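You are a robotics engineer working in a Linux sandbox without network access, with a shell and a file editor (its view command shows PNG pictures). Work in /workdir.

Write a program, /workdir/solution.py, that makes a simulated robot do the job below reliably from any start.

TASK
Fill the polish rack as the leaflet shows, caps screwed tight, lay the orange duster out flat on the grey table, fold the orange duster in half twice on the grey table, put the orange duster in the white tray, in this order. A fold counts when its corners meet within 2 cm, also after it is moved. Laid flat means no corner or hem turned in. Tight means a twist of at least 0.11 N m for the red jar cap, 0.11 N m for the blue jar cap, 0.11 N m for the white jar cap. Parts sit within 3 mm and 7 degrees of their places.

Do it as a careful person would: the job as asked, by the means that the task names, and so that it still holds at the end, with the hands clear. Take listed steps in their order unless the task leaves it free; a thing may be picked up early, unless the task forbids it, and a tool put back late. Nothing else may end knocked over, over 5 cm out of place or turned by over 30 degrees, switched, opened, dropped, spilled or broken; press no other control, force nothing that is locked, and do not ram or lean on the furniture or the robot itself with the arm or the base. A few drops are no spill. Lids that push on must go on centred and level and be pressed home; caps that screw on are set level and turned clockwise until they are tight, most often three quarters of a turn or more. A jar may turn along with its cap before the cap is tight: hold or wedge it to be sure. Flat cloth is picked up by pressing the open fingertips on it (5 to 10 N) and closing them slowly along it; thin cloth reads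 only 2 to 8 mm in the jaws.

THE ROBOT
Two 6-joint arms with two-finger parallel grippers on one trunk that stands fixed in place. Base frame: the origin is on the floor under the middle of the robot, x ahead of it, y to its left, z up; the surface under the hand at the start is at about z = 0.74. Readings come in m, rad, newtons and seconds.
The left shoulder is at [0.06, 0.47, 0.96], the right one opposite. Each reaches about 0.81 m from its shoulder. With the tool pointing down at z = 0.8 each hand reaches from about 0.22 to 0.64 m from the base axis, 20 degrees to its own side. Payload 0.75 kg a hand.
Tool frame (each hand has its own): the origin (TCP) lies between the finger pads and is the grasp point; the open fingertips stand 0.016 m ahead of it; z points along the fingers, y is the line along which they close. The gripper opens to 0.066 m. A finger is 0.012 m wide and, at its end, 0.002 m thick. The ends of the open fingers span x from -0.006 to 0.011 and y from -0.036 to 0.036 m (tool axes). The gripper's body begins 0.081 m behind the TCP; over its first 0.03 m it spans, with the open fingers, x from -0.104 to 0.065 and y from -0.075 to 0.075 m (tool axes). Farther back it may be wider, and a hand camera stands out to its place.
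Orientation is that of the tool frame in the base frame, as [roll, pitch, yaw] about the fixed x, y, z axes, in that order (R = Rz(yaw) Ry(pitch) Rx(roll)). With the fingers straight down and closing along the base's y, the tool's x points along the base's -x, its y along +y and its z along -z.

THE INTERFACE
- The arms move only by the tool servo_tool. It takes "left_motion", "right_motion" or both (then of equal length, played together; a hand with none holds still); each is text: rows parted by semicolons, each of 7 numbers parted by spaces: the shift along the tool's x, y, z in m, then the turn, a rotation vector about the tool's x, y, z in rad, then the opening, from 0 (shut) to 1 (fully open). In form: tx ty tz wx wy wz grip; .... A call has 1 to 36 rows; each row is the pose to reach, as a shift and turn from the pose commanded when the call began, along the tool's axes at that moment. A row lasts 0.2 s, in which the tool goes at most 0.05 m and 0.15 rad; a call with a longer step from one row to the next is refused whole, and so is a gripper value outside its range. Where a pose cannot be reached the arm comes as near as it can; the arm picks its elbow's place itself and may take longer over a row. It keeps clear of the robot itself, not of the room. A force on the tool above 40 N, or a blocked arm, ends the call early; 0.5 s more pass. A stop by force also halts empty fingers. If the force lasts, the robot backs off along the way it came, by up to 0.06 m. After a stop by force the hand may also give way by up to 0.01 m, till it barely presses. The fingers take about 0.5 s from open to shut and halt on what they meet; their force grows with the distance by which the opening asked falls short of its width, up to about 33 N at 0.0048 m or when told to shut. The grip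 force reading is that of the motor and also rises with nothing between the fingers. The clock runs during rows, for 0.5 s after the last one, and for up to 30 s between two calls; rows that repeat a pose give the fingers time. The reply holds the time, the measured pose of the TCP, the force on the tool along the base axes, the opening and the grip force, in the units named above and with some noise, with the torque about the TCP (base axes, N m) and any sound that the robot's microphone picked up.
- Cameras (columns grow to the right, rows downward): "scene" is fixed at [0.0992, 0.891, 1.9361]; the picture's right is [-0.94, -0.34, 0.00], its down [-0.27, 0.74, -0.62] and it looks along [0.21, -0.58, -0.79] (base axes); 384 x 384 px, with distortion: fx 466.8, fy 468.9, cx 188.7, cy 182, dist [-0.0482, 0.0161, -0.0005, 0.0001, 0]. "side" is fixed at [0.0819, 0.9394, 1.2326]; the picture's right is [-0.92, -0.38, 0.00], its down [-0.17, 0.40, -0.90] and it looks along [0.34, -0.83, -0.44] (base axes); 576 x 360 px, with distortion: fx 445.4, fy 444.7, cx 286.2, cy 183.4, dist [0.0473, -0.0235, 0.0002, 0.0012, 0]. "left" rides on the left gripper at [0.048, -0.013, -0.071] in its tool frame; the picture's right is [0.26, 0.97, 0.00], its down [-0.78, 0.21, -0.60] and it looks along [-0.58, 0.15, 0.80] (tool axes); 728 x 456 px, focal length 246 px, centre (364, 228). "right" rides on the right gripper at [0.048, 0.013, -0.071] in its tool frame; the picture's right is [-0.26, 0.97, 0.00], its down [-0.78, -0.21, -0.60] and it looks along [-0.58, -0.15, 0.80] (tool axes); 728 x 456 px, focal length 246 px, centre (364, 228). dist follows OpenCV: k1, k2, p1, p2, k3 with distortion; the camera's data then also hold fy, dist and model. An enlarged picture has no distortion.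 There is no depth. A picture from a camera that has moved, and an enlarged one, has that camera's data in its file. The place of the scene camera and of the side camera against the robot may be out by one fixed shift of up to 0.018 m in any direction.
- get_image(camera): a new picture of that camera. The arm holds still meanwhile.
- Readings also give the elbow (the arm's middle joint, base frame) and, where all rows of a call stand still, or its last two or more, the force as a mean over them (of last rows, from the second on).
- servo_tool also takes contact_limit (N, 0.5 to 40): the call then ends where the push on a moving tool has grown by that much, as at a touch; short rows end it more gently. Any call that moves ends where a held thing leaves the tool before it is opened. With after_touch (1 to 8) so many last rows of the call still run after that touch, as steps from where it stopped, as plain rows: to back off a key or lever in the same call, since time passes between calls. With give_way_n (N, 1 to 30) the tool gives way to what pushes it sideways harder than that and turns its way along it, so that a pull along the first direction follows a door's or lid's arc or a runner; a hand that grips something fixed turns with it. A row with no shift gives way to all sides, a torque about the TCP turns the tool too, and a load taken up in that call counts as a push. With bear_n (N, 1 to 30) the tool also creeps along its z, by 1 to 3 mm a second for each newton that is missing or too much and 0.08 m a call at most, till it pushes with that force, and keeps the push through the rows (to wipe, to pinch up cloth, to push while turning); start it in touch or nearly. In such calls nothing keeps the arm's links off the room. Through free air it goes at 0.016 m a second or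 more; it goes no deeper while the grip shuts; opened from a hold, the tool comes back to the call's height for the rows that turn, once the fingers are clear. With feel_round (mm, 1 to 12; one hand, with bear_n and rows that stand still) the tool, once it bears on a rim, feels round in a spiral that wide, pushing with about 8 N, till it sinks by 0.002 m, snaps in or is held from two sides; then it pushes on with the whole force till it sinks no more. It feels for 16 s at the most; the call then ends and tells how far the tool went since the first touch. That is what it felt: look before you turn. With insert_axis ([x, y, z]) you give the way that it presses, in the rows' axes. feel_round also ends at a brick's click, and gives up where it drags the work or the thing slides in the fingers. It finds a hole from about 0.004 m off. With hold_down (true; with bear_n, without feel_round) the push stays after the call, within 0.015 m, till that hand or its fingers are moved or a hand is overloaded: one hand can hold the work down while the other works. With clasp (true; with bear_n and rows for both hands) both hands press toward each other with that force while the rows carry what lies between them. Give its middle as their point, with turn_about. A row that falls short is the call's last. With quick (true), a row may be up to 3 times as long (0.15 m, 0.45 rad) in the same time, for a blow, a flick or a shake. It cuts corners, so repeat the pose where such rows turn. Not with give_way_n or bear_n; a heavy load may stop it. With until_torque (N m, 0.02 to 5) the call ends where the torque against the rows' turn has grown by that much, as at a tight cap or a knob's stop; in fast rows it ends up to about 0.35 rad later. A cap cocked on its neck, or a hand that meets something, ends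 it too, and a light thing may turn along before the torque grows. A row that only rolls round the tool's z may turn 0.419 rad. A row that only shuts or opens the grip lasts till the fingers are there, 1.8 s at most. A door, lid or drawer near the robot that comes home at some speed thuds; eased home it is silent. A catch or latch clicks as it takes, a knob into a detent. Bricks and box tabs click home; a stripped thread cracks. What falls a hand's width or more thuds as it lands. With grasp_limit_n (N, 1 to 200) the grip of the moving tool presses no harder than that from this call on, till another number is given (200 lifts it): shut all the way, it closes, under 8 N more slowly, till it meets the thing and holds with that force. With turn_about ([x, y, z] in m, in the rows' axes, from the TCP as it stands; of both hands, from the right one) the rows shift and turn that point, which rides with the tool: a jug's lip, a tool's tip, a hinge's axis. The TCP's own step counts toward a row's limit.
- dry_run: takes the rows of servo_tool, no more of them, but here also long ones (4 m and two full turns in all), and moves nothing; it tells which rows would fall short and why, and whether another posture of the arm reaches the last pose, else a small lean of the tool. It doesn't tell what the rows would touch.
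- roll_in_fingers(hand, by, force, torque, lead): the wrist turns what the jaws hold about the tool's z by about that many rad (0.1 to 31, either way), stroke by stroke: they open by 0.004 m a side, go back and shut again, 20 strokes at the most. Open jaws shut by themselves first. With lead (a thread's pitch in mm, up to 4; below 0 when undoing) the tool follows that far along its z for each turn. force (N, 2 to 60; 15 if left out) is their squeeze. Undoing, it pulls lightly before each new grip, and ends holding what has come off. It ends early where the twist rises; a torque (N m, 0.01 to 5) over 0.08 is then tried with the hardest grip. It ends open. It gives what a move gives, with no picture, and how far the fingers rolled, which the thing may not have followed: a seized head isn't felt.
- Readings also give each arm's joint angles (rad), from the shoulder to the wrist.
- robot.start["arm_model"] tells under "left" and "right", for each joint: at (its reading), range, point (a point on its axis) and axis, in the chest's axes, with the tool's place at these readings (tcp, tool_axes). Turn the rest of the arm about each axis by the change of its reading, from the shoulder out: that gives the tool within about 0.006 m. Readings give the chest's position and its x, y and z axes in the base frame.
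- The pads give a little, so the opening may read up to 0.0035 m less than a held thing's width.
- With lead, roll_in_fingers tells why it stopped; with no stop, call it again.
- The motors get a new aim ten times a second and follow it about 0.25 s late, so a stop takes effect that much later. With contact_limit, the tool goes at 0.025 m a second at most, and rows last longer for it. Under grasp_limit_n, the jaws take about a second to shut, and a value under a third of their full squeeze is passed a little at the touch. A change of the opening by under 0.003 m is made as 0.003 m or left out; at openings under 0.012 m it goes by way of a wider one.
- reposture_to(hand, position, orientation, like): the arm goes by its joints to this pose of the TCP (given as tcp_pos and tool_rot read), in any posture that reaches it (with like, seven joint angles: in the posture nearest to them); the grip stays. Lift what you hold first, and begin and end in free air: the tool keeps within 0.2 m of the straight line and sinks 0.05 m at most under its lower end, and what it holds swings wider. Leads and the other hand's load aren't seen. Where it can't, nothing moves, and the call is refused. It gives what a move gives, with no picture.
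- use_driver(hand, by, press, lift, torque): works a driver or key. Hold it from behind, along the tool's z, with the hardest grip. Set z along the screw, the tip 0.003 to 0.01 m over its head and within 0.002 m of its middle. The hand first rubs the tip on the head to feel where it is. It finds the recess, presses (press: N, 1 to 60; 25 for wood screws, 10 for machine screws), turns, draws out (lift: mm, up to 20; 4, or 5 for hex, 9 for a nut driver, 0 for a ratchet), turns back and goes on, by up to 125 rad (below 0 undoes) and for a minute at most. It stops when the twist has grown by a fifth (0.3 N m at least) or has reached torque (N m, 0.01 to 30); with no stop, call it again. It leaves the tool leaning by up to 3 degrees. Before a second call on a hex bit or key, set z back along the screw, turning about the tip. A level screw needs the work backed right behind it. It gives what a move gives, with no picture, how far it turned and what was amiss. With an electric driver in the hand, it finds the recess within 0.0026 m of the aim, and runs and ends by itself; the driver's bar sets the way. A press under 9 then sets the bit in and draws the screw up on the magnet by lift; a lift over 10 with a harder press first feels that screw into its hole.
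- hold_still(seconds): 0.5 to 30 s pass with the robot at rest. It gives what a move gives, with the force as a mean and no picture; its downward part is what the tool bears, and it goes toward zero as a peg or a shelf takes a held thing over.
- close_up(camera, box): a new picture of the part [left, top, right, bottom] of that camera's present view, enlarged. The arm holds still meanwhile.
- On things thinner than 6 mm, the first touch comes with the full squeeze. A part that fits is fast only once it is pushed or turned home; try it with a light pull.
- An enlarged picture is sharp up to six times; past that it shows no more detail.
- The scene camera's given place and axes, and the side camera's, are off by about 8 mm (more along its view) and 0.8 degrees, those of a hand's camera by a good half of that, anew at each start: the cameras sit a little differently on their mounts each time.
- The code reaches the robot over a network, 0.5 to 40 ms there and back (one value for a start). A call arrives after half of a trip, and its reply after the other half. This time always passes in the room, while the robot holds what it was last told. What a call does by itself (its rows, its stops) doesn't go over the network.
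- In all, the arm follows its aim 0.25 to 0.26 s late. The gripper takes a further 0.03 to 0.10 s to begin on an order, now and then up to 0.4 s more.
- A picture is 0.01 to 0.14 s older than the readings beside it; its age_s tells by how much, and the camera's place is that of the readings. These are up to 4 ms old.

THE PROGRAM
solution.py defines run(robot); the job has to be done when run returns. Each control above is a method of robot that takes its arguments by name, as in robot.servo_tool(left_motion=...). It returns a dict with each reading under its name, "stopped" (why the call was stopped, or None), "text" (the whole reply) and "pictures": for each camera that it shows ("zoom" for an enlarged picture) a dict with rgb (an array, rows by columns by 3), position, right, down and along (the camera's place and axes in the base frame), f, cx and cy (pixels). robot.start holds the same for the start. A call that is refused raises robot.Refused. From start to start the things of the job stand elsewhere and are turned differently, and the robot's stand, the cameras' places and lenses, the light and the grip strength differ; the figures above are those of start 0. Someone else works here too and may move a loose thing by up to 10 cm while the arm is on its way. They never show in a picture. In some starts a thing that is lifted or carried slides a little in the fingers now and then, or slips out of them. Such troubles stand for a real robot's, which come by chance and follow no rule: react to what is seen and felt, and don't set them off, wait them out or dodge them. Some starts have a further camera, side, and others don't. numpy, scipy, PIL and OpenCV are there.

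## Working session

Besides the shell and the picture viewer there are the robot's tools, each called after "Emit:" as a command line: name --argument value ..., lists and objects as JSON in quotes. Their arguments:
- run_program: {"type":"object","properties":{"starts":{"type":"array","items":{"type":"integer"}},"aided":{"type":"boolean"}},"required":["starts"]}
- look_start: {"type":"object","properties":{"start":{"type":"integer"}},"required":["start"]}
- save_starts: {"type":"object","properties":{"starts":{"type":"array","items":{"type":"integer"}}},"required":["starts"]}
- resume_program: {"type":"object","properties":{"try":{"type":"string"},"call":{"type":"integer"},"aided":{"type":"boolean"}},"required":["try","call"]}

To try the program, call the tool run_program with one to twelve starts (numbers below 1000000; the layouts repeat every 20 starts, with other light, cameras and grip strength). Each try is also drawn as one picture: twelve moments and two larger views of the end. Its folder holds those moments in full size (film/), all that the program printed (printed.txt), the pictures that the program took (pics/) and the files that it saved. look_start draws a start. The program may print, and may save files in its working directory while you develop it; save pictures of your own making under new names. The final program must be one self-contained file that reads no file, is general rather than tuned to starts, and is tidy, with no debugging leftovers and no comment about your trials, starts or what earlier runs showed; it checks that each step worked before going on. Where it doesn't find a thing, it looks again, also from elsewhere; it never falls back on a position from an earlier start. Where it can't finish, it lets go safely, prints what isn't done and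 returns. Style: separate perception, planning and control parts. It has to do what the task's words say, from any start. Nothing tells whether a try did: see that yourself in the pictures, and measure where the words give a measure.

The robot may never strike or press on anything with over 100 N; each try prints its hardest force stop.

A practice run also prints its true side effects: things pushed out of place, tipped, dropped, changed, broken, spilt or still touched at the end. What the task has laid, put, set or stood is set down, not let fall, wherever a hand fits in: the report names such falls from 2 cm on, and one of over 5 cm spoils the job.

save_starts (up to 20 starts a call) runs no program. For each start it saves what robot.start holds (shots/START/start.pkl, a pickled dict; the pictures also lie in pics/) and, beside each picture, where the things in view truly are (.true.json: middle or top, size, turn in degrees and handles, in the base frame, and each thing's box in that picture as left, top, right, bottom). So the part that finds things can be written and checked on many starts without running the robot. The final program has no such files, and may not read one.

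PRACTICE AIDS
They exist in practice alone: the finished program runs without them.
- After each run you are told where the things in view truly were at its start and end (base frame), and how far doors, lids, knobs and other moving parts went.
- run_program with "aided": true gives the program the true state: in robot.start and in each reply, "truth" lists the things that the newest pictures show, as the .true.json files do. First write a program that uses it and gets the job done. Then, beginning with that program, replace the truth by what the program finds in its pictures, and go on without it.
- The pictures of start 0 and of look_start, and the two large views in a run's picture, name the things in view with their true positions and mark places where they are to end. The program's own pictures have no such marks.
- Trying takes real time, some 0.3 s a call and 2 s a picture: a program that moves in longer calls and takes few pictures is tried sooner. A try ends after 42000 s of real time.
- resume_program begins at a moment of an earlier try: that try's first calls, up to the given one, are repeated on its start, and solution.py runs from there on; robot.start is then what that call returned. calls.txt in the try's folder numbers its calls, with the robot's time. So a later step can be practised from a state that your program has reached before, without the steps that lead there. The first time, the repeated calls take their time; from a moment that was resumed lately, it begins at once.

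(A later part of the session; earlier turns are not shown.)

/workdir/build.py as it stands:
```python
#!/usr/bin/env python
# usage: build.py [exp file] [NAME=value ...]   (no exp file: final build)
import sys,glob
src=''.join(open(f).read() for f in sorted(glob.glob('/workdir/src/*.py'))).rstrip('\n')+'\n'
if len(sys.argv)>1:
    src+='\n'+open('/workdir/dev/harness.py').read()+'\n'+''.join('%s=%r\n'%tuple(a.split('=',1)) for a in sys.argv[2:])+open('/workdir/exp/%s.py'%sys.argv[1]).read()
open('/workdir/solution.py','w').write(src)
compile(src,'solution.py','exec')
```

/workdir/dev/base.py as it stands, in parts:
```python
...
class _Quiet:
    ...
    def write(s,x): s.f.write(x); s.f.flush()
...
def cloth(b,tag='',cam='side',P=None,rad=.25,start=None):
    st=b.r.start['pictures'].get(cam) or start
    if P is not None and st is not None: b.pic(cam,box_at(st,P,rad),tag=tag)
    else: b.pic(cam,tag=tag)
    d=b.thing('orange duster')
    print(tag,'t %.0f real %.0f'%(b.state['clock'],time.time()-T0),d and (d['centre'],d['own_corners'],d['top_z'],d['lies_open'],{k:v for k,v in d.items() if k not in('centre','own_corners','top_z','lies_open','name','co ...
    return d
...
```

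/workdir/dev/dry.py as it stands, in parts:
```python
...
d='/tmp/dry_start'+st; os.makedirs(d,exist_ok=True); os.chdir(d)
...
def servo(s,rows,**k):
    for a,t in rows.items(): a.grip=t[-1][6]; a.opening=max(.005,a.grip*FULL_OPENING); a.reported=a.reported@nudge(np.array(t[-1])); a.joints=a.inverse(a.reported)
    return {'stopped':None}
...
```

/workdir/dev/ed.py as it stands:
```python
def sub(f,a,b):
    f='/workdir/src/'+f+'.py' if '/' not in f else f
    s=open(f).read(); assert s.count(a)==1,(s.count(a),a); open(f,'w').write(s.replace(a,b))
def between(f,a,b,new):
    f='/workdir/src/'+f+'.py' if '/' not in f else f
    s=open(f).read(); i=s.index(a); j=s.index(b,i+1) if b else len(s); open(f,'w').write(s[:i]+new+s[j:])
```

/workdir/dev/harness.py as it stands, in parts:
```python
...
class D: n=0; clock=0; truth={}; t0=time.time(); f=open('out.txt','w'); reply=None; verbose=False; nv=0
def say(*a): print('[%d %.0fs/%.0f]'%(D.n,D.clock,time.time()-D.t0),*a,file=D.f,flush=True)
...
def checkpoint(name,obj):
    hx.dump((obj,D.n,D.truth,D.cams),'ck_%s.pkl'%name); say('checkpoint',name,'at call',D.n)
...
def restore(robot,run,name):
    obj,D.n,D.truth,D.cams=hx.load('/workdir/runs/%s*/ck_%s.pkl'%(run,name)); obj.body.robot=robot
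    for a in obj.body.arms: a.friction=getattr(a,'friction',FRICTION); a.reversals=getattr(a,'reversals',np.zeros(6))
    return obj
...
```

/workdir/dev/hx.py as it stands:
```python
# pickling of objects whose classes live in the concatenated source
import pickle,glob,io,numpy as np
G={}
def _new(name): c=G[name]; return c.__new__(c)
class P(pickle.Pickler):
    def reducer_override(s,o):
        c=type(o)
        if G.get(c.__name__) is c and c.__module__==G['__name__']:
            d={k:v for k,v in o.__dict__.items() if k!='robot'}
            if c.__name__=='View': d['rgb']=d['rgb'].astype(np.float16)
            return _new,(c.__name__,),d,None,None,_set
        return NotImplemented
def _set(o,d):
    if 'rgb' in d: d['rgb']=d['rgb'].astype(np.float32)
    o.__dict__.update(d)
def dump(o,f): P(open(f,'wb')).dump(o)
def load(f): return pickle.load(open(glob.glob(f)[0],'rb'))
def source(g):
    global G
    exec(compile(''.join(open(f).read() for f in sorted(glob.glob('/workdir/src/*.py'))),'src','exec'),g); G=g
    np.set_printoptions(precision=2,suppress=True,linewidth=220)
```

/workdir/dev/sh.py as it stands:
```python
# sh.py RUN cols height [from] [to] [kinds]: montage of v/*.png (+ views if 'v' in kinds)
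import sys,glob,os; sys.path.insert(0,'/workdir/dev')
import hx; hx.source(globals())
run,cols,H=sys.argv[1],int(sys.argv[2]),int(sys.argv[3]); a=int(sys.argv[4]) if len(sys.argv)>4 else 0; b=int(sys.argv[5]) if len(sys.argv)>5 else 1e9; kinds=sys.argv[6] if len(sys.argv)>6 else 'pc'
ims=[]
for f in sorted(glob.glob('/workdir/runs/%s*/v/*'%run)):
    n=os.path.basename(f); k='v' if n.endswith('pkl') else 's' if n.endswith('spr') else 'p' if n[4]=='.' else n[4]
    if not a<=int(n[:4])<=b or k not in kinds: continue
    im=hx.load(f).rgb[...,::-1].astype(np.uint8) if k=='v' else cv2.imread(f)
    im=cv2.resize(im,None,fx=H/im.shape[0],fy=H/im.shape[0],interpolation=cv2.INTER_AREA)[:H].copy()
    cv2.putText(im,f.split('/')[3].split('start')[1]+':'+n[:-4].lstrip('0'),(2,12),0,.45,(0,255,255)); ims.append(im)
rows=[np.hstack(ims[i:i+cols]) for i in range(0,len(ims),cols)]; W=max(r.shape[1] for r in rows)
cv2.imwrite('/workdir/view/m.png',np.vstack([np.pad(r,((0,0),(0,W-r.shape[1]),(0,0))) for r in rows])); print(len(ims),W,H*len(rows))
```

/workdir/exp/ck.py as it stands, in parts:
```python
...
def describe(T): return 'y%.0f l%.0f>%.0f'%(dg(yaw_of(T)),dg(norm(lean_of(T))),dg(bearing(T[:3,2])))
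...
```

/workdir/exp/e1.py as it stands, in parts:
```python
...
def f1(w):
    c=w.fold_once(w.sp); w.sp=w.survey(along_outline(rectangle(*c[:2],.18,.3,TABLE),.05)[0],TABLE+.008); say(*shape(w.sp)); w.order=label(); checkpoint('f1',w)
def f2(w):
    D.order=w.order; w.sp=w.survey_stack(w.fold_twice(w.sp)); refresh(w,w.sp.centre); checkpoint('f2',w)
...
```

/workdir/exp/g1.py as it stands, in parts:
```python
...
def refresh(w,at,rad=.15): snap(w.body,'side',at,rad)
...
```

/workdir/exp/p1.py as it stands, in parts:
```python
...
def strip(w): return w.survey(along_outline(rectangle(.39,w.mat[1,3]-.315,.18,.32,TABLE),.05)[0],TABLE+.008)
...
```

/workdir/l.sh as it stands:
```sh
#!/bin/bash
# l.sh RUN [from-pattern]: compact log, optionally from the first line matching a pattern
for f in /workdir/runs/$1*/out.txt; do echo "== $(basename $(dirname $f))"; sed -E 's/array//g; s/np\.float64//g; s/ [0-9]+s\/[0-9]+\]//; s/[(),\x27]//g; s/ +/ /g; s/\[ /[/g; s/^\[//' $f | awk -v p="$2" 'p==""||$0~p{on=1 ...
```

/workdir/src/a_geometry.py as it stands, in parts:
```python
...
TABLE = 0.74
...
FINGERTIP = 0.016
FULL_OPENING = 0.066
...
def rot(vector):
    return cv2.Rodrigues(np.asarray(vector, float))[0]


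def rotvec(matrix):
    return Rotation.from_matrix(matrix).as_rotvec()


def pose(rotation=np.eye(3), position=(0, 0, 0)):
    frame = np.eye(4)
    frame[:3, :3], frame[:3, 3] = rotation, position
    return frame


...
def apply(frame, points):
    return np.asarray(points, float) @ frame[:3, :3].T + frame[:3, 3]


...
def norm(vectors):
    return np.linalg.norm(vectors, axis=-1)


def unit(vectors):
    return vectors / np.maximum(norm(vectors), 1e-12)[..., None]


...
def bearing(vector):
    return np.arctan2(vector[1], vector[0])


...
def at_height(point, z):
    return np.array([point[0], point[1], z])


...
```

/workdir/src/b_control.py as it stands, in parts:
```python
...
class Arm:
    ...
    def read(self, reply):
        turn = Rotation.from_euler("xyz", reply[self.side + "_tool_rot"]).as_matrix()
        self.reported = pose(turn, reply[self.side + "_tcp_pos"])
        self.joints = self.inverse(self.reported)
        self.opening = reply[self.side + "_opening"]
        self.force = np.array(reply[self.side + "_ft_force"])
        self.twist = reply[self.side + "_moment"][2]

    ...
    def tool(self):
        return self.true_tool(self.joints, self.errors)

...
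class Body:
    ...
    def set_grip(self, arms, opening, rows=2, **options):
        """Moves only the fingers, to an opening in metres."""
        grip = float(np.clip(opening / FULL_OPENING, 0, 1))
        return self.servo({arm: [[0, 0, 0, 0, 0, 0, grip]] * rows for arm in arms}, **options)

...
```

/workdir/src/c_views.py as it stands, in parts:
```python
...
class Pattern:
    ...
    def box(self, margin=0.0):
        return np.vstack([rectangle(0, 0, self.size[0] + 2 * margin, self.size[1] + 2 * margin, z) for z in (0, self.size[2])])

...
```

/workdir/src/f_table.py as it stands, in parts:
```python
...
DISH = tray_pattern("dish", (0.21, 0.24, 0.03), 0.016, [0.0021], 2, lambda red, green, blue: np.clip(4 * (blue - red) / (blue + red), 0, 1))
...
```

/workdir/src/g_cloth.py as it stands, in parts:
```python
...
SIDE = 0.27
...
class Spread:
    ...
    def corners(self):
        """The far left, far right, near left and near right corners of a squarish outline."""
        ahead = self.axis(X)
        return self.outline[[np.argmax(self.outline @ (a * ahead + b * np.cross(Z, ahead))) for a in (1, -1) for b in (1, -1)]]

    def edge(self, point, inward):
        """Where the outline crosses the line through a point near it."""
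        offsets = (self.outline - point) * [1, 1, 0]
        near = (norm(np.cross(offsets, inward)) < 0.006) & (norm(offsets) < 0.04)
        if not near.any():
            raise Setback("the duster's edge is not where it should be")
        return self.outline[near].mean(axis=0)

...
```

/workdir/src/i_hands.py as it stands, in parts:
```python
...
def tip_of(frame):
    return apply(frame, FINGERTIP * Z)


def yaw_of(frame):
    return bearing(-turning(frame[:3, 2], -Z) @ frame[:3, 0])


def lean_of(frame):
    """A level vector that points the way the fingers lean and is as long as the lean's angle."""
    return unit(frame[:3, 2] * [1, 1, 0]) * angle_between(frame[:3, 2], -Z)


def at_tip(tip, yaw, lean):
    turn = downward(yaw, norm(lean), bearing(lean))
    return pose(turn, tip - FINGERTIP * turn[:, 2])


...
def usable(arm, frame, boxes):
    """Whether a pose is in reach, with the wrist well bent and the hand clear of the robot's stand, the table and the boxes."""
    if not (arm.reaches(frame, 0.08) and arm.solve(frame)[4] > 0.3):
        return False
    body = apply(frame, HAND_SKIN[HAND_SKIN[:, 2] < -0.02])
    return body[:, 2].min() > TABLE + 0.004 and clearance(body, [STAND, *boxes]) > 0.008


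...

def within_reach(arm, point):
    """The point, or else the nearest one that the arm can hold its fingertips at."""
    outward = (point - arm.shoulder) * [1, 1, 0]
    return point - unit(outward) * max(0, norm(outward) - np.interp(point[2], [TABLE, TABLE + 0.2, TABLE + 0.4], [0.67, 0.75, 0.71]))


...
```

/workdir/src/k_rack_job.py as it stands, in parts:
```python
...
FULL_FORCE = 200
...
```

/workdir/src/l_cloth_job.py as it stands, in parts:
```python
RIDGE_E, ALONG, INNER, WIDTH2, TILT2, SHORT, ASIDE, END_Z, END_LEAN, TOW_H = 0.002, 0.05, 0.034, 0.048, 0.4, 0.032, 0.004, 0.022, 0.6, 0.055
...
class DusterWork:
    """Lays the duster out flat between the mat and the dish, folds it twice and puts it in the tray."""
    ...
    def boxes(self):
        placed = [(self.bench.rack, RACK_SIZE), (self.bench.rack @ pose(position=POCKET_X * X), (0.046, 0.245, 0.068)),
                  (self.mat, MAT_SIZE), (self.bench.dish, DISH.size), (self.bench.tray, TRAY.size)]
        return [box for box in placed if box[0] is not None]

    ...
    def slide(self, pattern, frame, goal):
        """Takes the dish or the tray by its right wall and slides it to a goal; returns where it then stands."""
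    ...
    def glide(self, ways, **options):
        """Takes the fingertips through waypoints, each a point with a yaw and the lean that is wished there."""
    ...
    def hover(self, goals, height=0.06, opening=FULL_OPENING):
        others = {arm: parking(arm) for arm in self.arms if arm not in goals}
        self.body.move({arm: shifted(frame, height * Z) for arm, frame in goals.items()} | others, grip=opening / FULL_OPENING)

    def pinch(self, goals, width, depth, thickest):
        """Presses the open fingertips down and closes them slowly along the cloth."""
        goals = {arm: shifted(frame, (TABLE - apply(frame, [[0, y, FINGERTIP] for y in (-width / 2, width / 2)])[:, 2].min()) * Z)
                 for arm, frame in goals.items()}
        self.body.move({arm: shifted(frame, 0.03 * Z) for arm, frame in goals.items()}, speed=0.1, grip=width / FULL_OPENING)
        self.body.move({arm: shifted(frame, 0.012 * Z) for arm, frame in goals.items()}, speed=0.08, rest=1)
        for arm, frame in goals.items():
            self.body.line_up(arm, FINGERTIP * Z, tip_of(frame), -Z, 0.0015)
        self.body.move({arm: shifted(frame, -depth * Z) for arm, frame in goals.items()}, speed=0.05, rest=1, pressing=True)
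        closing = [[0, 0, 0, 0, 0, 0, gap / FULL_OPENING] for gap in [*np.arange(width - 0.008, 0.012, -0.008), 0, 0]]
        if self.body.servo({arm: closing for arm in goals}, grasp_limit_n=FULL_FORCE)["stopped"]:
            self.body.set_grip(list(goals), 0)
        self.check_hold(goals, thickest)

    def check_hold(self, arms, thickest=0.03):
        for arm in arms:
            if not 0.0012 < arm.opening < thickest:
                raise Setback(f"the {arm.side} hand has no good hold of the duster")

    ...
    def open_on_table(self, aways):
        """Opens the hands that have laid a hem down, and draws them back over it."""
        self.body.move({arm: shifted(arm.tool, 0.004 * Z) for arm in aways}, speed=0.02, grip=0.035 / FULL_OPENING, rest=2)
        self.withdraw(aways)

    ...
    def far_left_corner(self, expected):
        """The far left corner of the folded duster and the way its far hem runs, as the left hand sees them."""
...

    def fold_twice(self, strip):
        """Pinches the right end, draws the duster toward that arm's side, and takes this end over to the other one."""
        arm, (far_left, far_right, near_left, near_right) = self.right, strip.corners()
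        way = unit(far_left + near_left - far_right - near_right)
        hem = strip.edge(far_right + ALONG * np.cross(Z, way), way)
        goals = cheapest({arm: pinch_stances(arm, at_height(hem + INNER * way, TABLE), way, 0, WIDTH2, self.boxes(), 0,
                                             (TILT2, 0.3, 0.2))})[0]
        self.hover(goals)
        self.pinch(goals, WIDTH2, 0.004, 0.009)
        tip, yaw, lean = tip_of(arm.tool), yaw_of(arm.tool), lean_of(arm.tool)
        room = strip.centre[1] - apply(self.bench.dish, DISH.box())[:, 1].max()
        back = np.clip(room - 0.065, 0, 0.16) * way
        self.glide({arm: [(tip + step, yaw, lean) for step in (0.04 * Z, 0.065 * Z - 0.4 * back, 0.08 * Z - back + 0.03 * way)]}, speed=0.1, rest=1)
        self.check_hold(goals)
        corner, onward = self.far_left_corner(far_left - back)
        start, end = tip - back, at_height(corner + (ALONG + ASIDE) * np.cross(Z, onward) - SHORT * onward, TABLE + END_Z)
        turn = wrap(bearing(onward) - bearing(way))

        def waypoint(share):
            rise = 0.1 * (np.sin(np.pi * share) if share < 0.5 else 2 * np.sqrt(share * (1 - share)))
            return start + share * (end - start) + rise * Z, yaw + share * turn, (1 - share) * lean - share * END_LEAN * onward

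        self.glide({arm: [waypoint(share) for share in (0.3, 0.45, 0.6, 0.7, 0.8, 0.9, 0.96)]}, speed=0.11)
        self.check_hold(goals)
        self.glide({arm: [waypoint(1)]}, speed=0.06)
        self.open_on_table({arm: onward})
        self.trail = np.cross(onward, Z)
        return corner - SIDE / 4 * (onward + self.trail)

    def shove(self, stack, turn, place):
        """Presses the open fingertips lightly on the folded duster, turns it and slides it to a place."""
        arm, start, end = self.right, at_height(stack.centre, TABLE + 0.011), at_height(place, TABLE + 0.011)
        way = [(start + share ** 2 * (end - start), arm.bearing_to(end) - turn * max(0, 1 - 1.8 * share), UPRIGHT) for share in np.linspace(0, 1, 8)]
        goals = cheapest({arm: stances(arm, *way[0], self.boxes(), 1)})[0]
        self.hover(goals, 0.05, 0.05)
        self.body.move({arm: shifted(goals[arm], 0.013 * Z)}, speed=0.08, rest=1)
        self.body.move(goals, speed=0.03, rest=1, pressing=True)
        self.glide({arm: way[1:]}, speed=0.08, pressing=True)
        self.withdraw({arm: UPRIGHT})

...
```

```bash
cd /workdir && cp src/l_cloth_job.py dev/l_cloth_job_v9.py && cat > /tmp/e.py <<'E'
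exec(open('/workdir/dev/ed.py').read())
f='/workdir/src/l_cloth_job.py'; s=open(f).read()
a=s.index('    def fold_twice('); b=s.index('    def shove(')
s=s[:a]+'''    def fold_twice(self, strip):
        """Pinches the right end, draws the duster toward that arm's side, and takes this end over to the other one.

        The hand turns over with the hem as far as it can, since the two layers shift on each other wherever they bend instead.
        """
        arm, (far_left, far_right, near_left, near_right) = self.right, strip.corners()
        way = unit(far_left + near_left - far_right - near_right)
        hem = strip.edge(far_right + ALONG * np.cross(Z, way), way)
        tip = at_height(hem + (INNER - WIDTH2 / 2 * np.cos(TILT2)) * way, TABLE + 0.02)
        goals = {arm: at_tip(*tipped(arm, tip, way, TILT2, PHI, self.boxes()))}
        self.hover(goals)
        self.pinch(goals, WIDTH2, 0.004, 0.009)
        tip, tilt = tip_of(arm.tool), np.arcsin(arm.tool[:3, 2] @ way)
        room = strip.centre[1] - apply(self.bench.dish, DISH.box())[:, 1].max()
        back = np.clip(room - 0.05, 0, 0.26) * unit(way + Y)
        steps = (0.04 * Z, 0.065 * Z - 0.4 * back, 0.08 * Z - back + 0.03 * way)
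        self.glide({arm: [tipped(arm, tip + step, way, tilt * share, PHI, self.boxes()) for step, share in zip(steps, (1, 0.8, 0.5))]}, speed=0.1, rest=1)
        self.check_hold(goals)
        corner, onward = self.far_left_corner(far_left - back)
        start, end = tip - back, at_height(corner + (ALONG + ASIDE) * np.cross(Z, onward) - SHORT * onward, TABLE + END_Z)

        def waypoint(share):
            rise = 0.1 * (np.sin(np.pi * share) if share < 0.5 else 2 * np.sqrt(share * (1 - share)))
            return tipped(arm, start + share * (end - start) + rise * Z, unit(way + share * (onward - way)),
                          np.interp(share, [0.15, 0.8], [0.5 * tilt, -END_LEAN]), PHI + share * DPHI, self.boxes())

        self.glide({arm: [waypoint(share) for share in (0.3, 0.45, 0.6, 0.7, 0.8, 0.9, 0.96)]}, speed=0.11)
        self.check_hold(goals)
        self.glide({arm: [waypoint(1)]}, speed=0.06)
        self.open_on_table({arm: onward})
        self.trail = np.cross(onward, Z)
        return corner - SIDE / 4 * (onward + self.trail)

'''+s[b:]
s=s.replace(s[:s.index('\n')],'RIDGE_E, ALONG, INNER, WIDTH2, TILT2, SHORT, ASIDE, END_Z, END_LEAN, TOW_H, PHI, DPHI = 0.002, 0.05, 0.034, 0.05, 0.65, 0.028, 0.004, 0.02, 0.9, 0.055, 0.2, 0.1')
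open(f,'w').write(s)
sub('/workdir/src/i_hands.py','def within_reach(','''def tipped(arm, tip, way, tilt, lean, boxes):
    """A waypoint at which the jaws close along a way and point along it by as much of a tilt as the arm can give them."""
    for share in np.linspace(1, 0, 21):
        frame = at_tip(tip, bearing(way) - np.pi / 2, lean * np.cross(way, Z))
        frame[:3, :3] = rot(share * tilt * np.cross(way, Z)) @ frame[:3, :3]
        waypoint = tip, yaw_of(frame), lean_of(frame)
        if usable(arm, at_tip(*waypoint), boxes):
            break
    return waypoint


def within_reach(''')
E
python /tmp/e.py; cat > exp/d3.py <<'E'
exec(open('/workdir/exp/e1.py').read())
def main(robot):
    w=restore(robot,'071_start431','f1'); d=w.bench.dish
    w.bench.dish=w.slide(DISH,d,pose(position=[d[0,3],-.41,TABLE])); checkpoint('f1',w); f2(w)
E
./build.py d3 && python dev/dry.py 431
```

```text
slide ('dish', '[ 424.4 -353.7] y-1', '>', '[ 424.4 -410. ] y0', '=', '[ 424.4 -410. ] y0')
pinch [('y-6 l35>67', 5.0)]
gap 0.320
end [('y7 l49>-67', 20, 5.0)]
```

Emit:
resume_program --try "071_start431" --call 167 --aided true

```text
start 431: the program ran to its end; ended at 482 s after 31 calls; force stops 0; side effects: wash tub was pushed out of place; picture: runs/073_start431/film.png
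truly, at the start (base frame, m): coarse compound jar middle [0.485, 0.348, 0.773], turned -90.0 degrees; fine compound jar middle [0.485, 0.286, 0.773], turned -90.0 degrees; finish compound jar middle [0.356, 0.437, 0.77], turned 83.0 degrees; rough sanding block middle [0.45, 0.193, 0.774], turned -90.0 degrees; smooth sanding block middle [0.45, 0.239, 0.774], turned -90.0 degrees; red jar cap middle [0.415, 0.286, 0.753], turned 90.0 degrees; blue jar cap middle [0.415, 0.41, 0.753], turned 90.0 degrees; white jar cap middle [0.415, 0.348, 0.753], turned 90.0 degrees; orange duster middle [0.405, -0.29, 0.764], its own corners [[0.418, -0.272, 0.747], [0.478, -0.351, 0.75], [0.454, -0.255, 0.789], [0.313, -0.179, 0.782]], 32% lying open; grey table top [0.648, -0.005, 0.74], turned -90.0 degrees; linen tray top [0.695, -0.361, 0.744], turned -99.0 degrees; blue dish middle [0.432, -0.297, 0.755], turned -90.0 degrees; hard rubber board middle [0.51, 0.305, 0.743], turned -90.0 degrees; beech polish rack middle [0.58, 0.305, 0.759], turned -90.0 degrees; white tray middle [0.695, -0.361, 0.752], turned -99.0 degrees
truly, at the end (base frame, m): coarse compound jar middle [0.485, 0.348, 0.773], turned -90.0 degrees; fine compound jar middle [0.485, 0.286, 0.773], turned -90.0 degrees; finish compound jar middle [0.356, 0.437, 0.77], turned 83.0 degrees; rough sanding block middle [0.45, 0.193, 0.774], turned -90.0 degrees; smooth sanding block middle [0.45, 0.239, 0.774], turned -90.0 degrees; red jar cap middle [0.415, 0.286, 0.753], turned 90.0 degrees; blue jar cap middle [0.415, 0.41, 0.753], turned 90.0 degrees; white jar cap middle [0.415, 0.348, 0.753], turned 90.0 degrees; orange duster middle [0.387, -0.176, 0.753], its own corners [[0.448, -0.087, 0.743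], [0.454, -0.091, 0.746], [0.436, -0.091, 0.758], [0.464, -0.275, 0.776]], 34% lying open; grey table top [0.648, -0.005, 0.74], turned -90.0 degrees; linen tray top [0.695, -0.361, 0.744], turned -99.0 degrees; blue dish middle [0.426, -0.408, 0.755], turned -89.0 degrees
```

```bash
cd /workdir && ./l.sh 073; python dev/sh.py 073 3 330
```

```text
== 073_start431
179 slide dish [424.4 -353.7] y-1 > [424.4 -410. ] y0 = [419.1 -408. ] y0
179 checkpoint f1 at call 179
184 pinch [y-6 l35>67 4.3]
188 far_left_corner [15 8] 86.9
190 end [y3 l45>-69 17 2.3]
197 survey 
197 OFFS stack out [-3 -7 -180] side [7 -11 57] z [0 3 15 33] MAX 192 189 top 0.794
197 survey_stack spans [111 159 192 143 188 237] a0.329 miss [6 -23] trail 4.9
198 checkpoint f2 at call 198
3 1391 330
```

View /workdir/view/m.png

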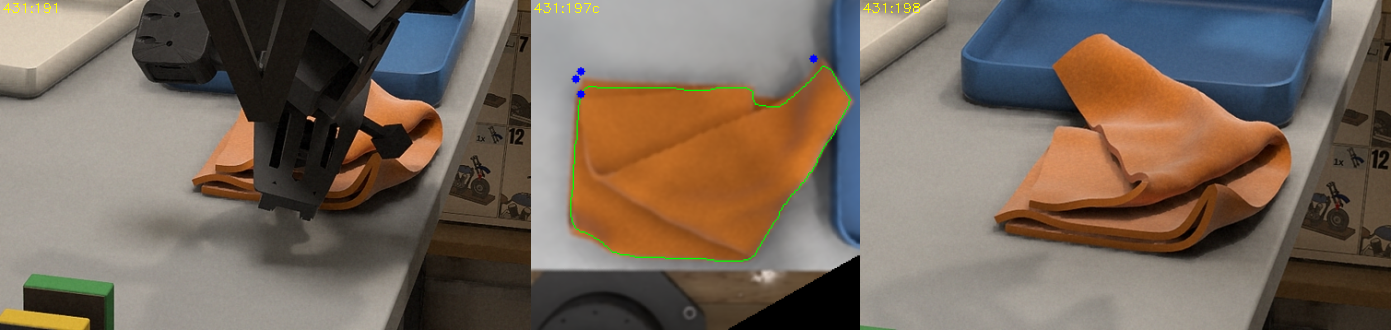

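```bash
cd /workdir && cat > /tmp/e.py <<'E'
exec(open('/workdir/dev/ed.py').read())
f='/workdir/src/l_cloth_job.py'
sub(f,'''    def pinch(self, goals, width, depth, thickest):
        """Presses the open fingertips down and closes them slowly along the cloth."""''','''    def pinch(self, goals, width, depth, thickest, tip_over=np.zeros(3)):
        """Presses the open fingertips down and closes them slowly along the cloth, tipping over by a turn as they meet."""''')
sub(f,'''        closing = [[0, 0, 0, 0, 0, 0, gap / FULL_OPENING] for gap in [*np.arange(width - 0.008, 0.012, -0.008), 0, 0]]
        if self.body.servo({arm: closing for arm in goals}, grasp_limit_n=FULL_FORCE)["stopped"]:''','''        steps = [(gap, 0.4 * (width / gap - 1) / (width / 0.014 - 1)) for gap in np.arange(width - 0.008, 0.0135, -0.008)]
        steps += [(0.013, share) for share in (0.5, 0.75, 1, 1) if norm(tip_over)] + [(0, 1)] * 2
        closing = {arm: [[0, 0, 0, *share * tip_over @ arm.tool[:3, :3], gap / FULL_OPENING] for gap, share in steps] for arm in goals}
        if self.body.servo(closing, grasp_limit_n=FULL_FORCE, turn_about=[0, 0, FINGERTIP])["stopped"]:''')
sub(f,'''        tip = at_height(hem + (INNER - WIDTH2 / 2 * np.cos(TILT2)) * way, TABLE + 0.02)
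        goals = {arm: at_tip(*tipped(arm, tip, way, TILT2, PHI, self.boxes()))}
        self.hover(goals)
        self.pinch(goals, WIDTH2, 0.004, 0.009)
''','''        tip = at_height(hem + (INNER - WIDTH2 / 2) * way, TABLE + 0.005)
        upright, tilted = (at_tip(*tipped(arm, tip, way, tilt, PHI, self.boxes())) for tilt in (TILT1, TILT2))
        goals = {arm: upright}
        self.hover(goals)
        self.pinch(goals, WIDTH2, 0.004, 0.012, rotvec(tilted[:3, :3] @ upright[:3, :3].T))
''')
s=open(f).read()
s=s.replace(s[:s.index('\n')],'RIDGE_E, ALONG, INNER, WIDTH2, TILT1, TILT2, SHORT, ASIDE, END_Z, END_LEAN, TOW_H, PHI, DPHI = 0.002, 0.05, 0.034, 0.048, 0.15, 0.75, 0.028, 0.004, 0.02, 0.9, 0.055, 0.1, 0.15')
open(f,'w').write(s)
E
python /tmp/e.py; cat > exp/d4.py <<'E'
exec(open('/workdir/exp/e1.py').read())
_p=DusterWork.pinch
def _pp(w,G,*a):
    _p(w,G,*a); t=tip_of(w.right.tool); refresh(w,t+.01*Z,.09); C=C4()[D.order]; say('tip',I(t-[0,0,TABLE]),describe(w.right.tool),'B',I(C[3]-t),'T',I(C[2]-t),'a',I(C[1]-C[0]))
DusterWork.pinch=_pp
def main(robot):
    w=restore(robot,'073_start431','f1'); f2(w)
E
./build.py d4 && python dev/dry.py 431
```

```text
pinch [('y-3 l10>54', 5.0)]
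gap 0.327
end [('y6 l48>-71', 20, 5.0)]
```

Emit:
resume_program --try "073_start431" --call 179 --aided true

```text
start 431: the program ran to its end; ended at 487 s after 21 calls; force stops 0; side effects: wash tub was pushed out of place; picture: runs/074_start431/film.png
truly, at the start (base frame, m): coarse compound jar middle [0.485, 0.348, 0.773], turned -90.0 degrees; fine compound jar middle [0.485, 0.286, 0.773], turned -90.0 degrees; finish compound jar middle [0.356, 0.437, 0.77], turned 83.0 degrees; rough sanding block middle [0.45, 0.193, 0.774], turned -90.0 degrees; smooth sanding block middle [0.45, 0.239, 0.774], turned -90.0 degrees; red jar cap middle [0.415, 0.286, 0.753], turned 90.0 degrees; blue jar cap middle [0.415, 0.41, 0.753], turned 90.0 degrees; white jar cap middle [0.415, 0.348, 0.753], turned 90.0 degrees; orange duster middle [0.405, -0.29, 0.764], its own corners [[0.418, -0.272, 0.747], [0.478, -0.351, 0.75], [0.454, -0.255, 0.789], [0.313, -0.179, 0.782]], 32% lying open; grey table top [0.648, -0.005, 0.74], turned -90.0 degrees; linen tray top [0.695, -0.361, 0.744], turned -99.0 degrees; blue dish middle [0.432, -0.297, 0.755], turned -90.0 degrees; hard rubber board middle [0.51, 0.305, 0.743], turned -90.0 degrees; beech polish rack middle [0.58, 0.305, 0.759], turned -90.0 degrees; white tray middle [0.695, -0.361, 0.752], turned -99.0 degrees
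truly, at the end (base frame, m): coarse compound jar middle [0.485, 0.348, 0.773], turned -90.0 degrees; fine compound jar middle [0.485, 0.286, 0.773], turned -90.0 degrees; finish compound jar middle [0.356, 0.437, 0.77], turned 83.0 degrees; rough sanding block middle [0.45, 0.193, 0.774], turned -90.0 degrees; smooth sanding block middle [0.45, 0.239, 0.774], turned -90.0 degrees; red jar cap middle [0.415, 0.286, 0.753], turned 90.0 degrees; blue jar cap middle [0.415, 0.41, 0.753], turned 90.0 degrees; white jar cap middle [0.415, 0.348, 0.753], turned 90.0 degrees; orange duster middle [0.382, -0.169, 0.753], its own corners [[0.449, -0.104, 0.743], [0.455, -0.108, 0.746], [0.445, -0.099, 0.758], [0.433, -0.122, 0.773]], 27% lying open; grey table top [0.648, -0.005, 0.74], turned -90.0 degrees; linen tray top [0.695, -0.361, 0.744], turned -99.0 degrees; blue dish middle [0.426, -0.408, 0.755], turned -89.0 degrees; hard rubber board middle [0.51, 0.305, 0.743], turned -90.0 degrees; beech polish rack middle [0.58, 0.305, 0.759], turned -90.0 degrees
```

```bash
cd /workdir && ./l.sh 074; python dev/sh.py 074 4 300
```

```text
== 074_start431
184 call servo_tool {grasp_limit_n: 200 turn_about: [0 0 0.016]} stopped in row 8 right hand: the held thing left the tool; the commanded pose is now the measured one []
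185 pinch [y-3 l10>54 6.2]
186 tip [385 -139 6] y-4 l38>80 B [37 -15 7] T [42 -3 33] a [6 -3 2]
190 far_left_corner [16 -8] 86.1
192 end [y2 l44>-73 18 4.3]
199 survey 
199 OFFS stack out [-4 5 -18] side [6 -4 -16] z [0 3 15 30] MAX 38 26 top 0.787
199 survey_stack spans [121 129 130 128 182 177] a0.257 miss [2 3] trail -1.7
200 checkpoint f2 at call 200
4 1749 300
```

View /workdir/view/m.png

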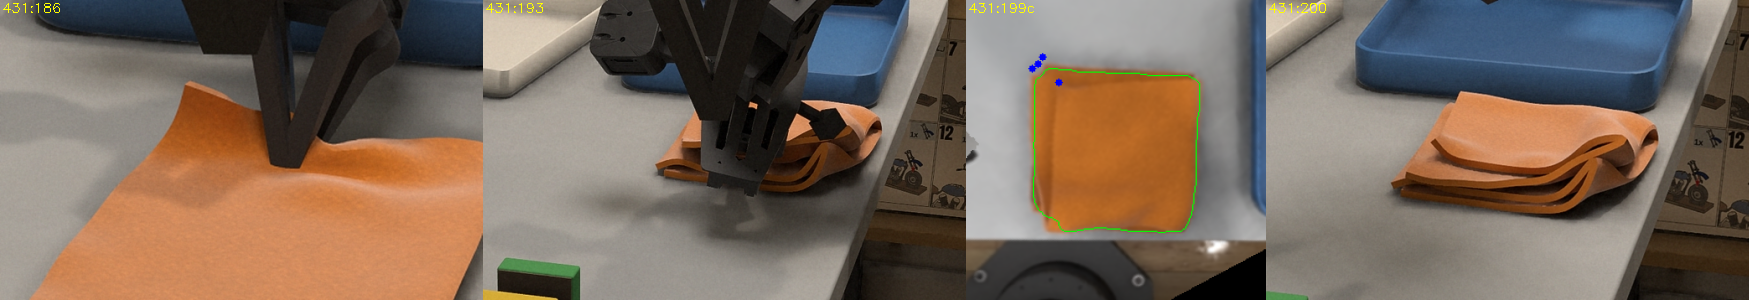

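```bash
cd /workdir
cat > /tmp/e.py <<'E'
exec(open('/workdir/dev/ed.py').read())
f='/workdir/src/l_cloth_job.py'
sub(f,'''thickest, tip_over=np.zeros(3)):
        """Presses the open fingertips down and closes them slowly along the cloth, tipping over by a turn as they meet."""''','''thickest, sink=0.0):
        """Presses the open fingertips down and closes them slowly along the cloth; a tilted hand may sink meanwhile."""''')
s=open(f).read(); a=s.index("        steps = [(gap, 0.4"); b=s.index("            self.body.set_grip(list(goals), 0)")
s=s[:a]+'''        closing = {arm: [[*-sink * (1 - gap / width) * arm.tool[2, :3], 0, 0, 0, gap / FULL_OPENING]
                         for gap in [*np.arange(width - 0.008, 0.012, -0.008), 0, 0]] for arm in goals}
        if self.body.servo(closing, grasp_limit_n=FULL_FORCE)["stopped"]:
'''+s[b:]
s=s.replace(s[:s.index('\n')],'RIDGE_E, ALONG, INNER, WIDTH2, SINK, TILT2, SHORT, ASIDE, END_Z, END_LEAN, TOW_H, PHI, DPHI = 0.002, 0.05, 0.008, 0.036, 0.0, 0.5, 0.028, 0.004, 0.02, 0.9, 0.055, 0.2, 0.0')
open(f,'w').write(s)
sub(f,'''        tip = at_height(hem + (INNER - WIDTH2 / 2) * way, TABLE + 0.005)
        upright, tilted = (at_tip(*tipped(arm, tip, way, tilt, PHI, self.boxes())) for tilt in (TILT1, TILT2))
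        goals = {arm: upright}
        self.hover(goals)
        self.pinch(goals, WIDTH2, 0.004, 0.012, rotvec(tilted[:3, :3] @ upright[:3, :3].T))
''','''        goals = {arm: at_tip(*tipped(arm, at_height(hem + INNER * way, TABLE + 0.012), way, TILT2, PHI, self.boxes()))}
        self.hover(goals)
        self.pinch(goals, WIDTH2, 0.004, 0.012, SINK)
''')
E
python /tmp/e.py; cat exp/d2.py; ./build.py d4 && python dev/dry.py 431
```

```text
exec(open('/workdir/exp/e1.py').read())
def main(robot):
    w=restore(robot,'071_start431','f1'); D.order=w.order; D.pics=0; pairs('before')
    nip(w,w.sp,w.left,.025,.024,.034,.28); pairs('nipped')
    w.sp=w.survey(along_outline(rectangle(*w.sp.centre[:2],.18,.3,TABLE),.05)[0],TABLE+.008)
    f2(w); nip(w,w.sp,w.left,.025,.042,.052,.25); offs('nipped'); w.sp=w.survey_stack(w.sp.centre); pat(w,w.sp,w.right); offs('patted')
pinch [('y-4 l22>55', 5.0)]
gap 0.311
end [('y5 l45>-74', 20, 5.0)]
```

Emit:
resume_program --try "073_start431" --call 179 --aided true

```text
start 431: the program ran to its end; ended at 487 s after 23 calls; force stops 0; side effects: wash tub was pushed out of place; picture: runs/075_start431/film.png
truly, at the start (base frame, m): coarse compound jar middle [0.485, 0.348, 0.773], turned -90.0 degrees; fine compound jar middle [0.485, 0.286, 0.773], turned -90.0 degrees; finish compound jar middle [0.356, 0.437, 0.77], turned 83.0 degrees; rough sanding block middle [0.45, 0.193, 0.774], turned -90.0 degrees; smooth sanding block middle [0.45, 0.239, 0.774], turned -90.0 degrees; red jar cap middle [0.415, 0.286, 0.753], turned 90.0 degrees; blue jar cap middle [0.415, 0.41, 0.753], turned 90.0 degrees; white jar cap middle [0.415, 0.348, 0.753], turned 90.0 degrees; orange duster middle [0.405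, -0.29, 0.764], its own corners [[0.418, -0.272, 0.747], [0.478, -0.351, 0.75], [0.454, -0.255, 0.789], [0.313, -0.179, 0.782]], 32% lying open; grey table top [0.648, -0.005, 0.74], turned -90.0 degrees; linen tray top [0.695, -0.361, 0.744], turned -99.0 degrees; blue dish middle [0.432, -0.297, 0.755], turned -90.0 degrees; hard rubber board middle [0.51, 0.305, 0.743], turned -90.0 degrees; beech polish rack middle [0.58, 0.305, 0.759], turned -90.0 degrees; white tray middle [0.695, -0.361, 0.752], turned -99.0 degrees
truly, at the end (base frame, m): coarse compound jar middle [0.485, 0.348, 0.773], turned -90.0 degrees; fine compound jar middle [0.485, 0.286, 0.773], turned -90.0 degrees; finish compound jar middle [0.356, 0.437, 0.77], turned 83.0 degrees; rough sanding block middle [0.45, 0.193, 0.774], turned -90.0 degrees; smooth sanding block middle [0.45, 0.239, 0.774], turned -90.0 degrees; red jar cap middle [0.415, 0.286, 0.753], turned 90.0 degrees; blue jar cap middle [0.415, 0.41, 0.753], turned 90.0 degrees; white jar cap middle [0.415, 0.348, 0.753], turned 90.0 degrees; orange duster middle [0.391, -0.169, 0.753], its own corners [[0.455, -0.095, 0.743], [0.461, -0.098, 0.746], [0.448, -0.1, 0.758], [0.466, -0.156, 0.764]], 29% lying open; grey table top [0.648, -0.005, 0.74], turned -90.0 degrees; linen tray top [0.695, -0.361, 0.744], turned -99.0 degrees; blue dish middle [0.426, -0.408, 0.755], turned -89.0 degrees; hard rubber board middle [0.51, 0.305, 0.743], turned -90.0 degrees; beech polish rack middle [0.58, 0.305, 0.759], turned -90.0 degrees
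```

```bash
cd /workdir && ./build.py d4 P=TILT2=.7,PHI=.1,WIDTH2=.05,INNER=.014,SINK=.012,DPHI=.1
```

```text
(no output)
```

Emit:
resume_program --try "073_start431" --call 179 --aided true

```text
start 431: the program ran to its end; ended at 483 s after 23 calls; force stops 0; side effects: wash tub was pushed out of place; picture: runs/076_start431/film.png
truly, at the start (base frame, m): coarse compound jar middle [0.485, 0.348, 0.773], turned -90.0 degrees; fine compound jar middle [0.485, 0.286, 0.773], turned -90.0 degrees; finish compound jar middle [0.356, 0.437, 0.77], turned 83.0 degrees; rough sanding block middle [0.45, 0.193, 0.774], turned -90.0 degrees; smooth sanding block middle [0.45, 0.239, 0.774], turned -90.0 degrees; red jar cap middle [0.415, 0.286, 0.753], turned 90.0 degrees; blue jar cap middle [0.415, 0.41, 0.753], turned 90.0 degrees; white jar cap middle [0.415, 0.348, 0.753], turned 90.0 degrees; orange duster middle [0.405, -0.29, 0.764], its own corners [[0.418, -0.272, 0.747], [0.478, -0.351, 0.75], [0.454, -0.255, 0.789], [0.313, -0.179, 0.782]], 32% lying open; grey table top [0.648, -0.005, 0.74], turned -90.0 degrees; linen tray top [0.695, -0.361, 0.744], turned -99.0 degrees; blue dish middle [0.432, -0.297, 0.755], turned -90.0 degrees; hard rubber board middle [0.51, 0.305, 0.743], turned -90.0 degrees; beech polish rack middle [0.58, 0.305, 0.759], turned -90.0 degrees; white tray middle [0.695, -0.361, 0.752], turned -99.0 degrees
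truly, at the end (base frame, m): coarse compound jar middle [0.485, 0.348, 0.773], turned -90.0 degrees; fine compound jar middle [0.485, 0.286, 0.773], turned -90.0 degrees; finish compound jar middle [0.356, 0.437, 0.77], turned 83.0 degrees; rough sanding block middle [0.45, 0.193, 0.774], turned -90.0 degrees; smooth sanding block middle [0.45, 0.239, 0.774], turned -90.0 degrees; red jar cap middle [0.415, 0.286, 0.753], turned 90.0 degrees; blue jar cap middle [0.415, 0.41, 0.753], turned 90.0 degrees; white jar cap middle [0.415, 0.348, 0.753], turned 90.0 degrees; orange duster middle [0.39, -0.157, 0.751], its own corners [[0.444, -0.061, 0.747], [0.453, -0.075, 0.745], [0.439, -0.075, 0.758], [0.475, -0.26, 0.746]], 35% lying open; grey table top [0.648, -0.005, 0.74], turned -90.0 degrees; linen tray top [0.695, -0.361, 0.744], turned -99.0 degrees; blue dish middle [0.426, -0.408, 0.755], turned -89.0 degrees; hard rubber board middle [0.51, 0.305, 0.743], turned -90.0 degrees; beech polish rack middle [0.58, 0.305, 0.759], turned -90.0 degrees; white tray middle [0.695, -0.361, 0.752], turned -99.0 degrees
```

```bash
cd /workdir && ./l.sh 075; ./l.sh 076; python dev/sh.py '07[56]' 4 300
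```

```text
== 075_start431
184 pinch [y-4 l22>55 7.4]
185 tip [385 -139 7] y-4 l23>55 B [46 -12 -4] T [53 -10 13] a [6 -3 2]
189 far_left_corner [23 6] 85.7
192 end [y-1 l38>-76 20 3.1]
201 survey 
201 OFFS stack out [-3 -6 -60] side [6 -7 16] z [0 3 15 21] MAX 65 62 top 0.786
201 survey_stack spans [116 130 151 138 188 191] a0.280 miss [4 -11] trail -9.2
202 checkpoint f2 at call 202
== 076_start431
187 pinch [y-4 l40>79 4.7]
188 tip [383 -133 7] y-4 l42>79 B [45 -13 -3] T [56 -12 11] a [6 -3 2]
192 far_left_corner [12 32] 89.7
194 end [y3 l36>-71 16 2.3]
201 survey 
201 OFFS stack out [-12 -15 -187] side [12 -2 75] z [4 2 15 3] MAX 201 201 top 0.779
201 survey_stack spans [108 154 213 143 190 244] a0.336 miss [8 -23] trail 5.9
202 checkpoint f2 at call 202
8 1749 600
```

View /workdir/view/m.png

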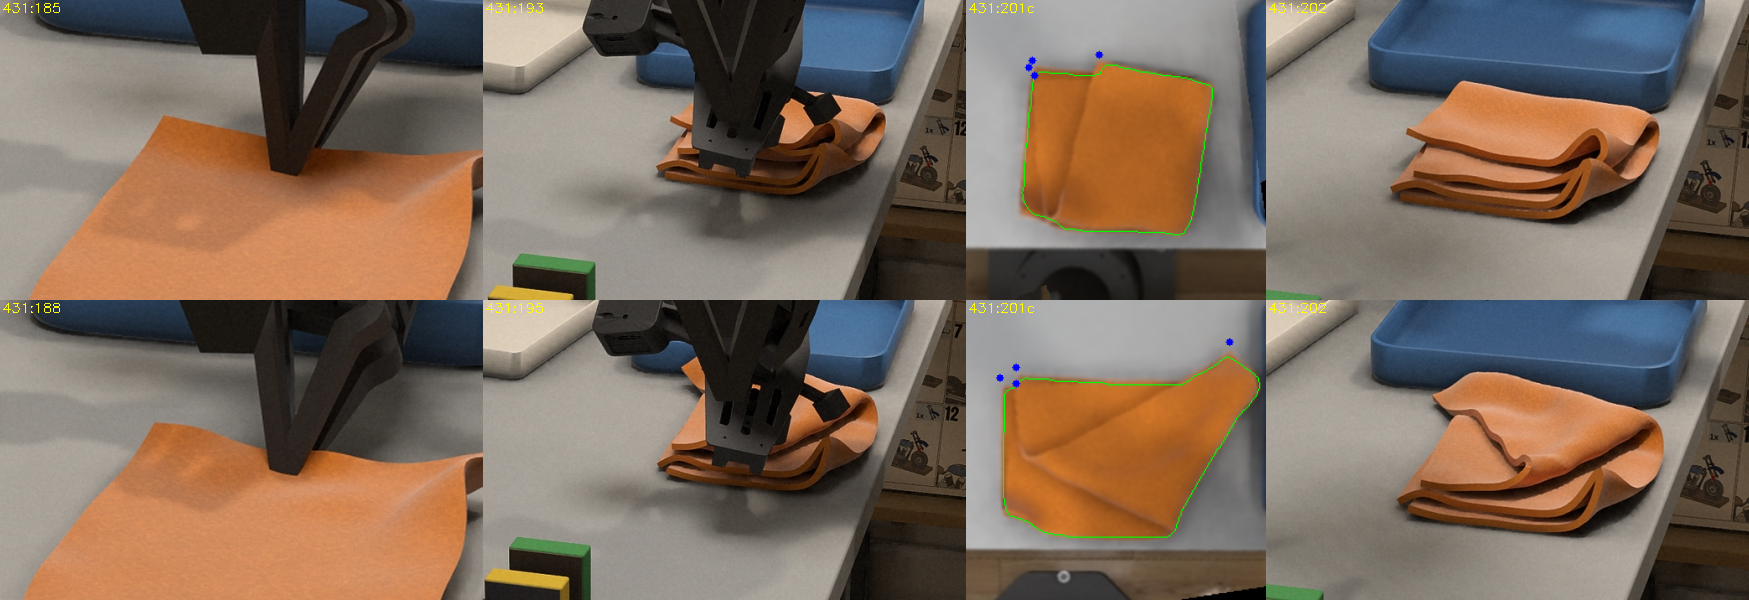

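```bash
cd /workdir
cat exp/f3.py | cut -c1-330; for r in 049 050 053 054; do ./l.sh $r | grep -v survey | cut -c1-200 | tail -14; done
```

```text
exec(open('/workdir/exp/f2.py').read())
LAY=[(.20,.15,.3),(.16,.128,.45),(.11,.10,.6),(.07,.075,.8),(.035,.047,1),(0,.02,1)]
def lay(w,arms,end,way,turn,lean,pics,lay=None,dz=0):
    tips={a:tip_of(a.tool) for a in arms}; mid=sum(tips.values())/len(tips); yaws={a:yaw_of(a.tool) for a in arms}
    def wp(a,c,l): return (within_reach(a,c+rot(turn*Z)@((tips[a]-mid)*[1,1,0])),yaws[a]+turn,-l*lean*way+(len(arms)>1)*.3*a.sense*Y)
    lay=lay or LAY
    w.glide({a:[(at_height(tips[a],TABLE+z),yaws[a],lean_of(a.tool)) for z in(.06,.15)] for a in arms},speed=.1); w.check_hold(arms)
    w.glide({a:[wp(a,end-lay[0][0]*way+(lay[0][1]+.01)*Z,lay[0][2])] for a in arms},speed=.12,rest=2)
    if pics: snap(w.body,'side',end-lay[0][0]*way+.07*Z,.2)
    w.glide({a:[wp(a,end-d*way+(z+dz)*Z,l) for d,z,l in lay] for a in arms},speed=.1)
    w.open_on_table({a:way for a in arms})
def ridge1(w,sp,e=0,width=.042,depth=.004,half=.105,lean=.7,pics=1):
    FL,FR,NL,NR=sp.corners(); l,r=(FL+NL)/2,(FR+NR)/2; left=unit(l-r); away=np.cross(left,Z); c=at_height((l+r)/2+e*away,TABLE); turn=wrap(-bearing(away))
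    G=cheapest({a:pinch_stances(a,c-a.sense*half*left+width/2*away,away,0,width,w.boxes(),turn) for a in w.arms})[0]; w.hover(G); say([describe(g) for g in G.values()])
    w.pinch(G,width,depth,.012); say('open',mm([a.opening for a in G]),'miss',D.miss,[I((tip_of(a.tool)-c)@away) for a in G])
    end=np.array([max(.315,w.mat[0,3]-.18),w.mat[1,3]-.145-.17,TABLE])
    lay(w,list(G),end,-X,turn,lean,pics,dz=-.004)
    sp=w.survey(along_outline(rectangle(end[0]+.06,end[1],.18,.3,TABLE),.05)[0],TABLE+.008); label(); w.lay=D.lay; say('FOLD1',pairs1())
    if pics: snap(w.body,'side',end+.06*X,.2)
    return sp
def ridge2(w,sp,e=0,width=.06,along=0,depth=.002,lean=.7,pics=1,**k):
    FL,FR,NL,NR=sp.corners(); way=unit(FL+NL-FR-NR); away=np.cross(way,Z); arm=w.left
    p=at_height((FL+FR)/2-(.065-along)*away+e*way,TABLE)
    G=cheapest({arm:pinch_stances(arm,p+width/2*way,way,0,width,w.boxes())})[0]; w.hover(G); say(describe(G[arm]))
    w.pinch(G,width,depth,.03); say('open',mm(arm.opening),'miss',D.miss,I((tip_of(arm.tool)-p)@way))
    end=np.array([p[0],w.mat[1,3]-.145-.05,TABLE]); lay(w,[arm],end,Y,wrap(np.pi/2-bearing(way)),lean,pics,**k)
    sp=w.survey(along_outline(rectangle(end[0],end[1]-.055,.17,.17,TABLE),.04)[0],TABLE+.012); offs('fold2',-Y)
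    if pics: snap(w.body,'side',end-.05*Y+.02*Z,.17)
    return sp
def _sv2(sp,w,*a,**k):
    chart_png(D.views,sp,(w.front[0]-.07,w.front[1]-.22),(w.front[0]+.37,w.front[1]+.22))
== 049_start431
165 end [y-139 l31>-28 [353 74 756] 2.7 y131 l18>32 [332 -178 756] 3.5]
173 fold_once FOLD1 top-bottom LR [[17 -6 18] [13 -1 5]]
173 drag seen {r: [15 -4] l: [9 0]} true [8 3] [10 -2]
173 checkpoint f1 at call 173
174 left y-6 l17>-6
178 open 9.7
182 end [y-6 l42>-96 [393 40 770] 9.0]
189 OFFS fold2 out [10 -29 -77] near [2 -14 -71] z [8 0 0 0] max 114 top 0.789
190 checkpoint f2 at call 190
== 050_start435
143 end [y-139 l25>-77 [306 16 762] 3.4 y132 l32>72 [297 -215 765] 3.1]
156 fold_once FOLD1 top-bottom LR [[7 -11 18] [-8 11 19]]
156 drag seen {l: [6 1]} true [26 19] [-29 27]
156 checkpoint f1 at call 156
157 left y-18 l23>-18
161 open 9.3
165 end [y-19 l41>-108 [356 -9 768] 9.0]
172 OFFS fold2 out [30 25 -51] near [-16 -13 -26] z [18 4 0 0] max 82 top 0.784
173 checkpoint f2 at call 173
== 053_start431
151 [y-96 l12>-96 y84 l17>84]
156 open [5.5 7. ] miss [[0 0 11] [-1 0 14]] [4 4]
162 end [y-90 l29>-25 [321 90 756] 4.7 y90 l19>65 [322 -115 757] 3.9]
168 FOLD1 [[8 -1 2] [7 1 12]]
169 checkpoint f1 at call 169
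170 y-2 l0>0
175 open 9.0 miss [[0 -1 11]] -4
179 end [y0 l41>-90 [375 101 763] 8.2]
185 OFFS fold2 out [13 11 -18] near [22 35 34] z [15 3 0 0] max 41 top 0.781
186 checkpoint f2 at call 186
== 054_start435
127 [y-93 l17>-93 y87 l12>87]
132 open [5.3 7.4] miss [[0 1 12] [-1 0 10]] [3 5]
138 end [y-90 l27>-38 [313 41 754] 5.0 y90 l19>67 [315 -162 757] 3.7]
144 FOLD1 [[5 -2 5] [5 -3 16]]
145 checkpoint f1 at call 145
146 y0 l29>0
152 open 8.4 miss [[0 -1 13]] -5
156 end [y0 l43>-89 [371 42 786] 7.7]
162 OFFS fold2 out [16 14 -14] near [41 39 24] z [25 7 0 0] max 48 top 0.787
163 checkpoint f2 at call 163
```

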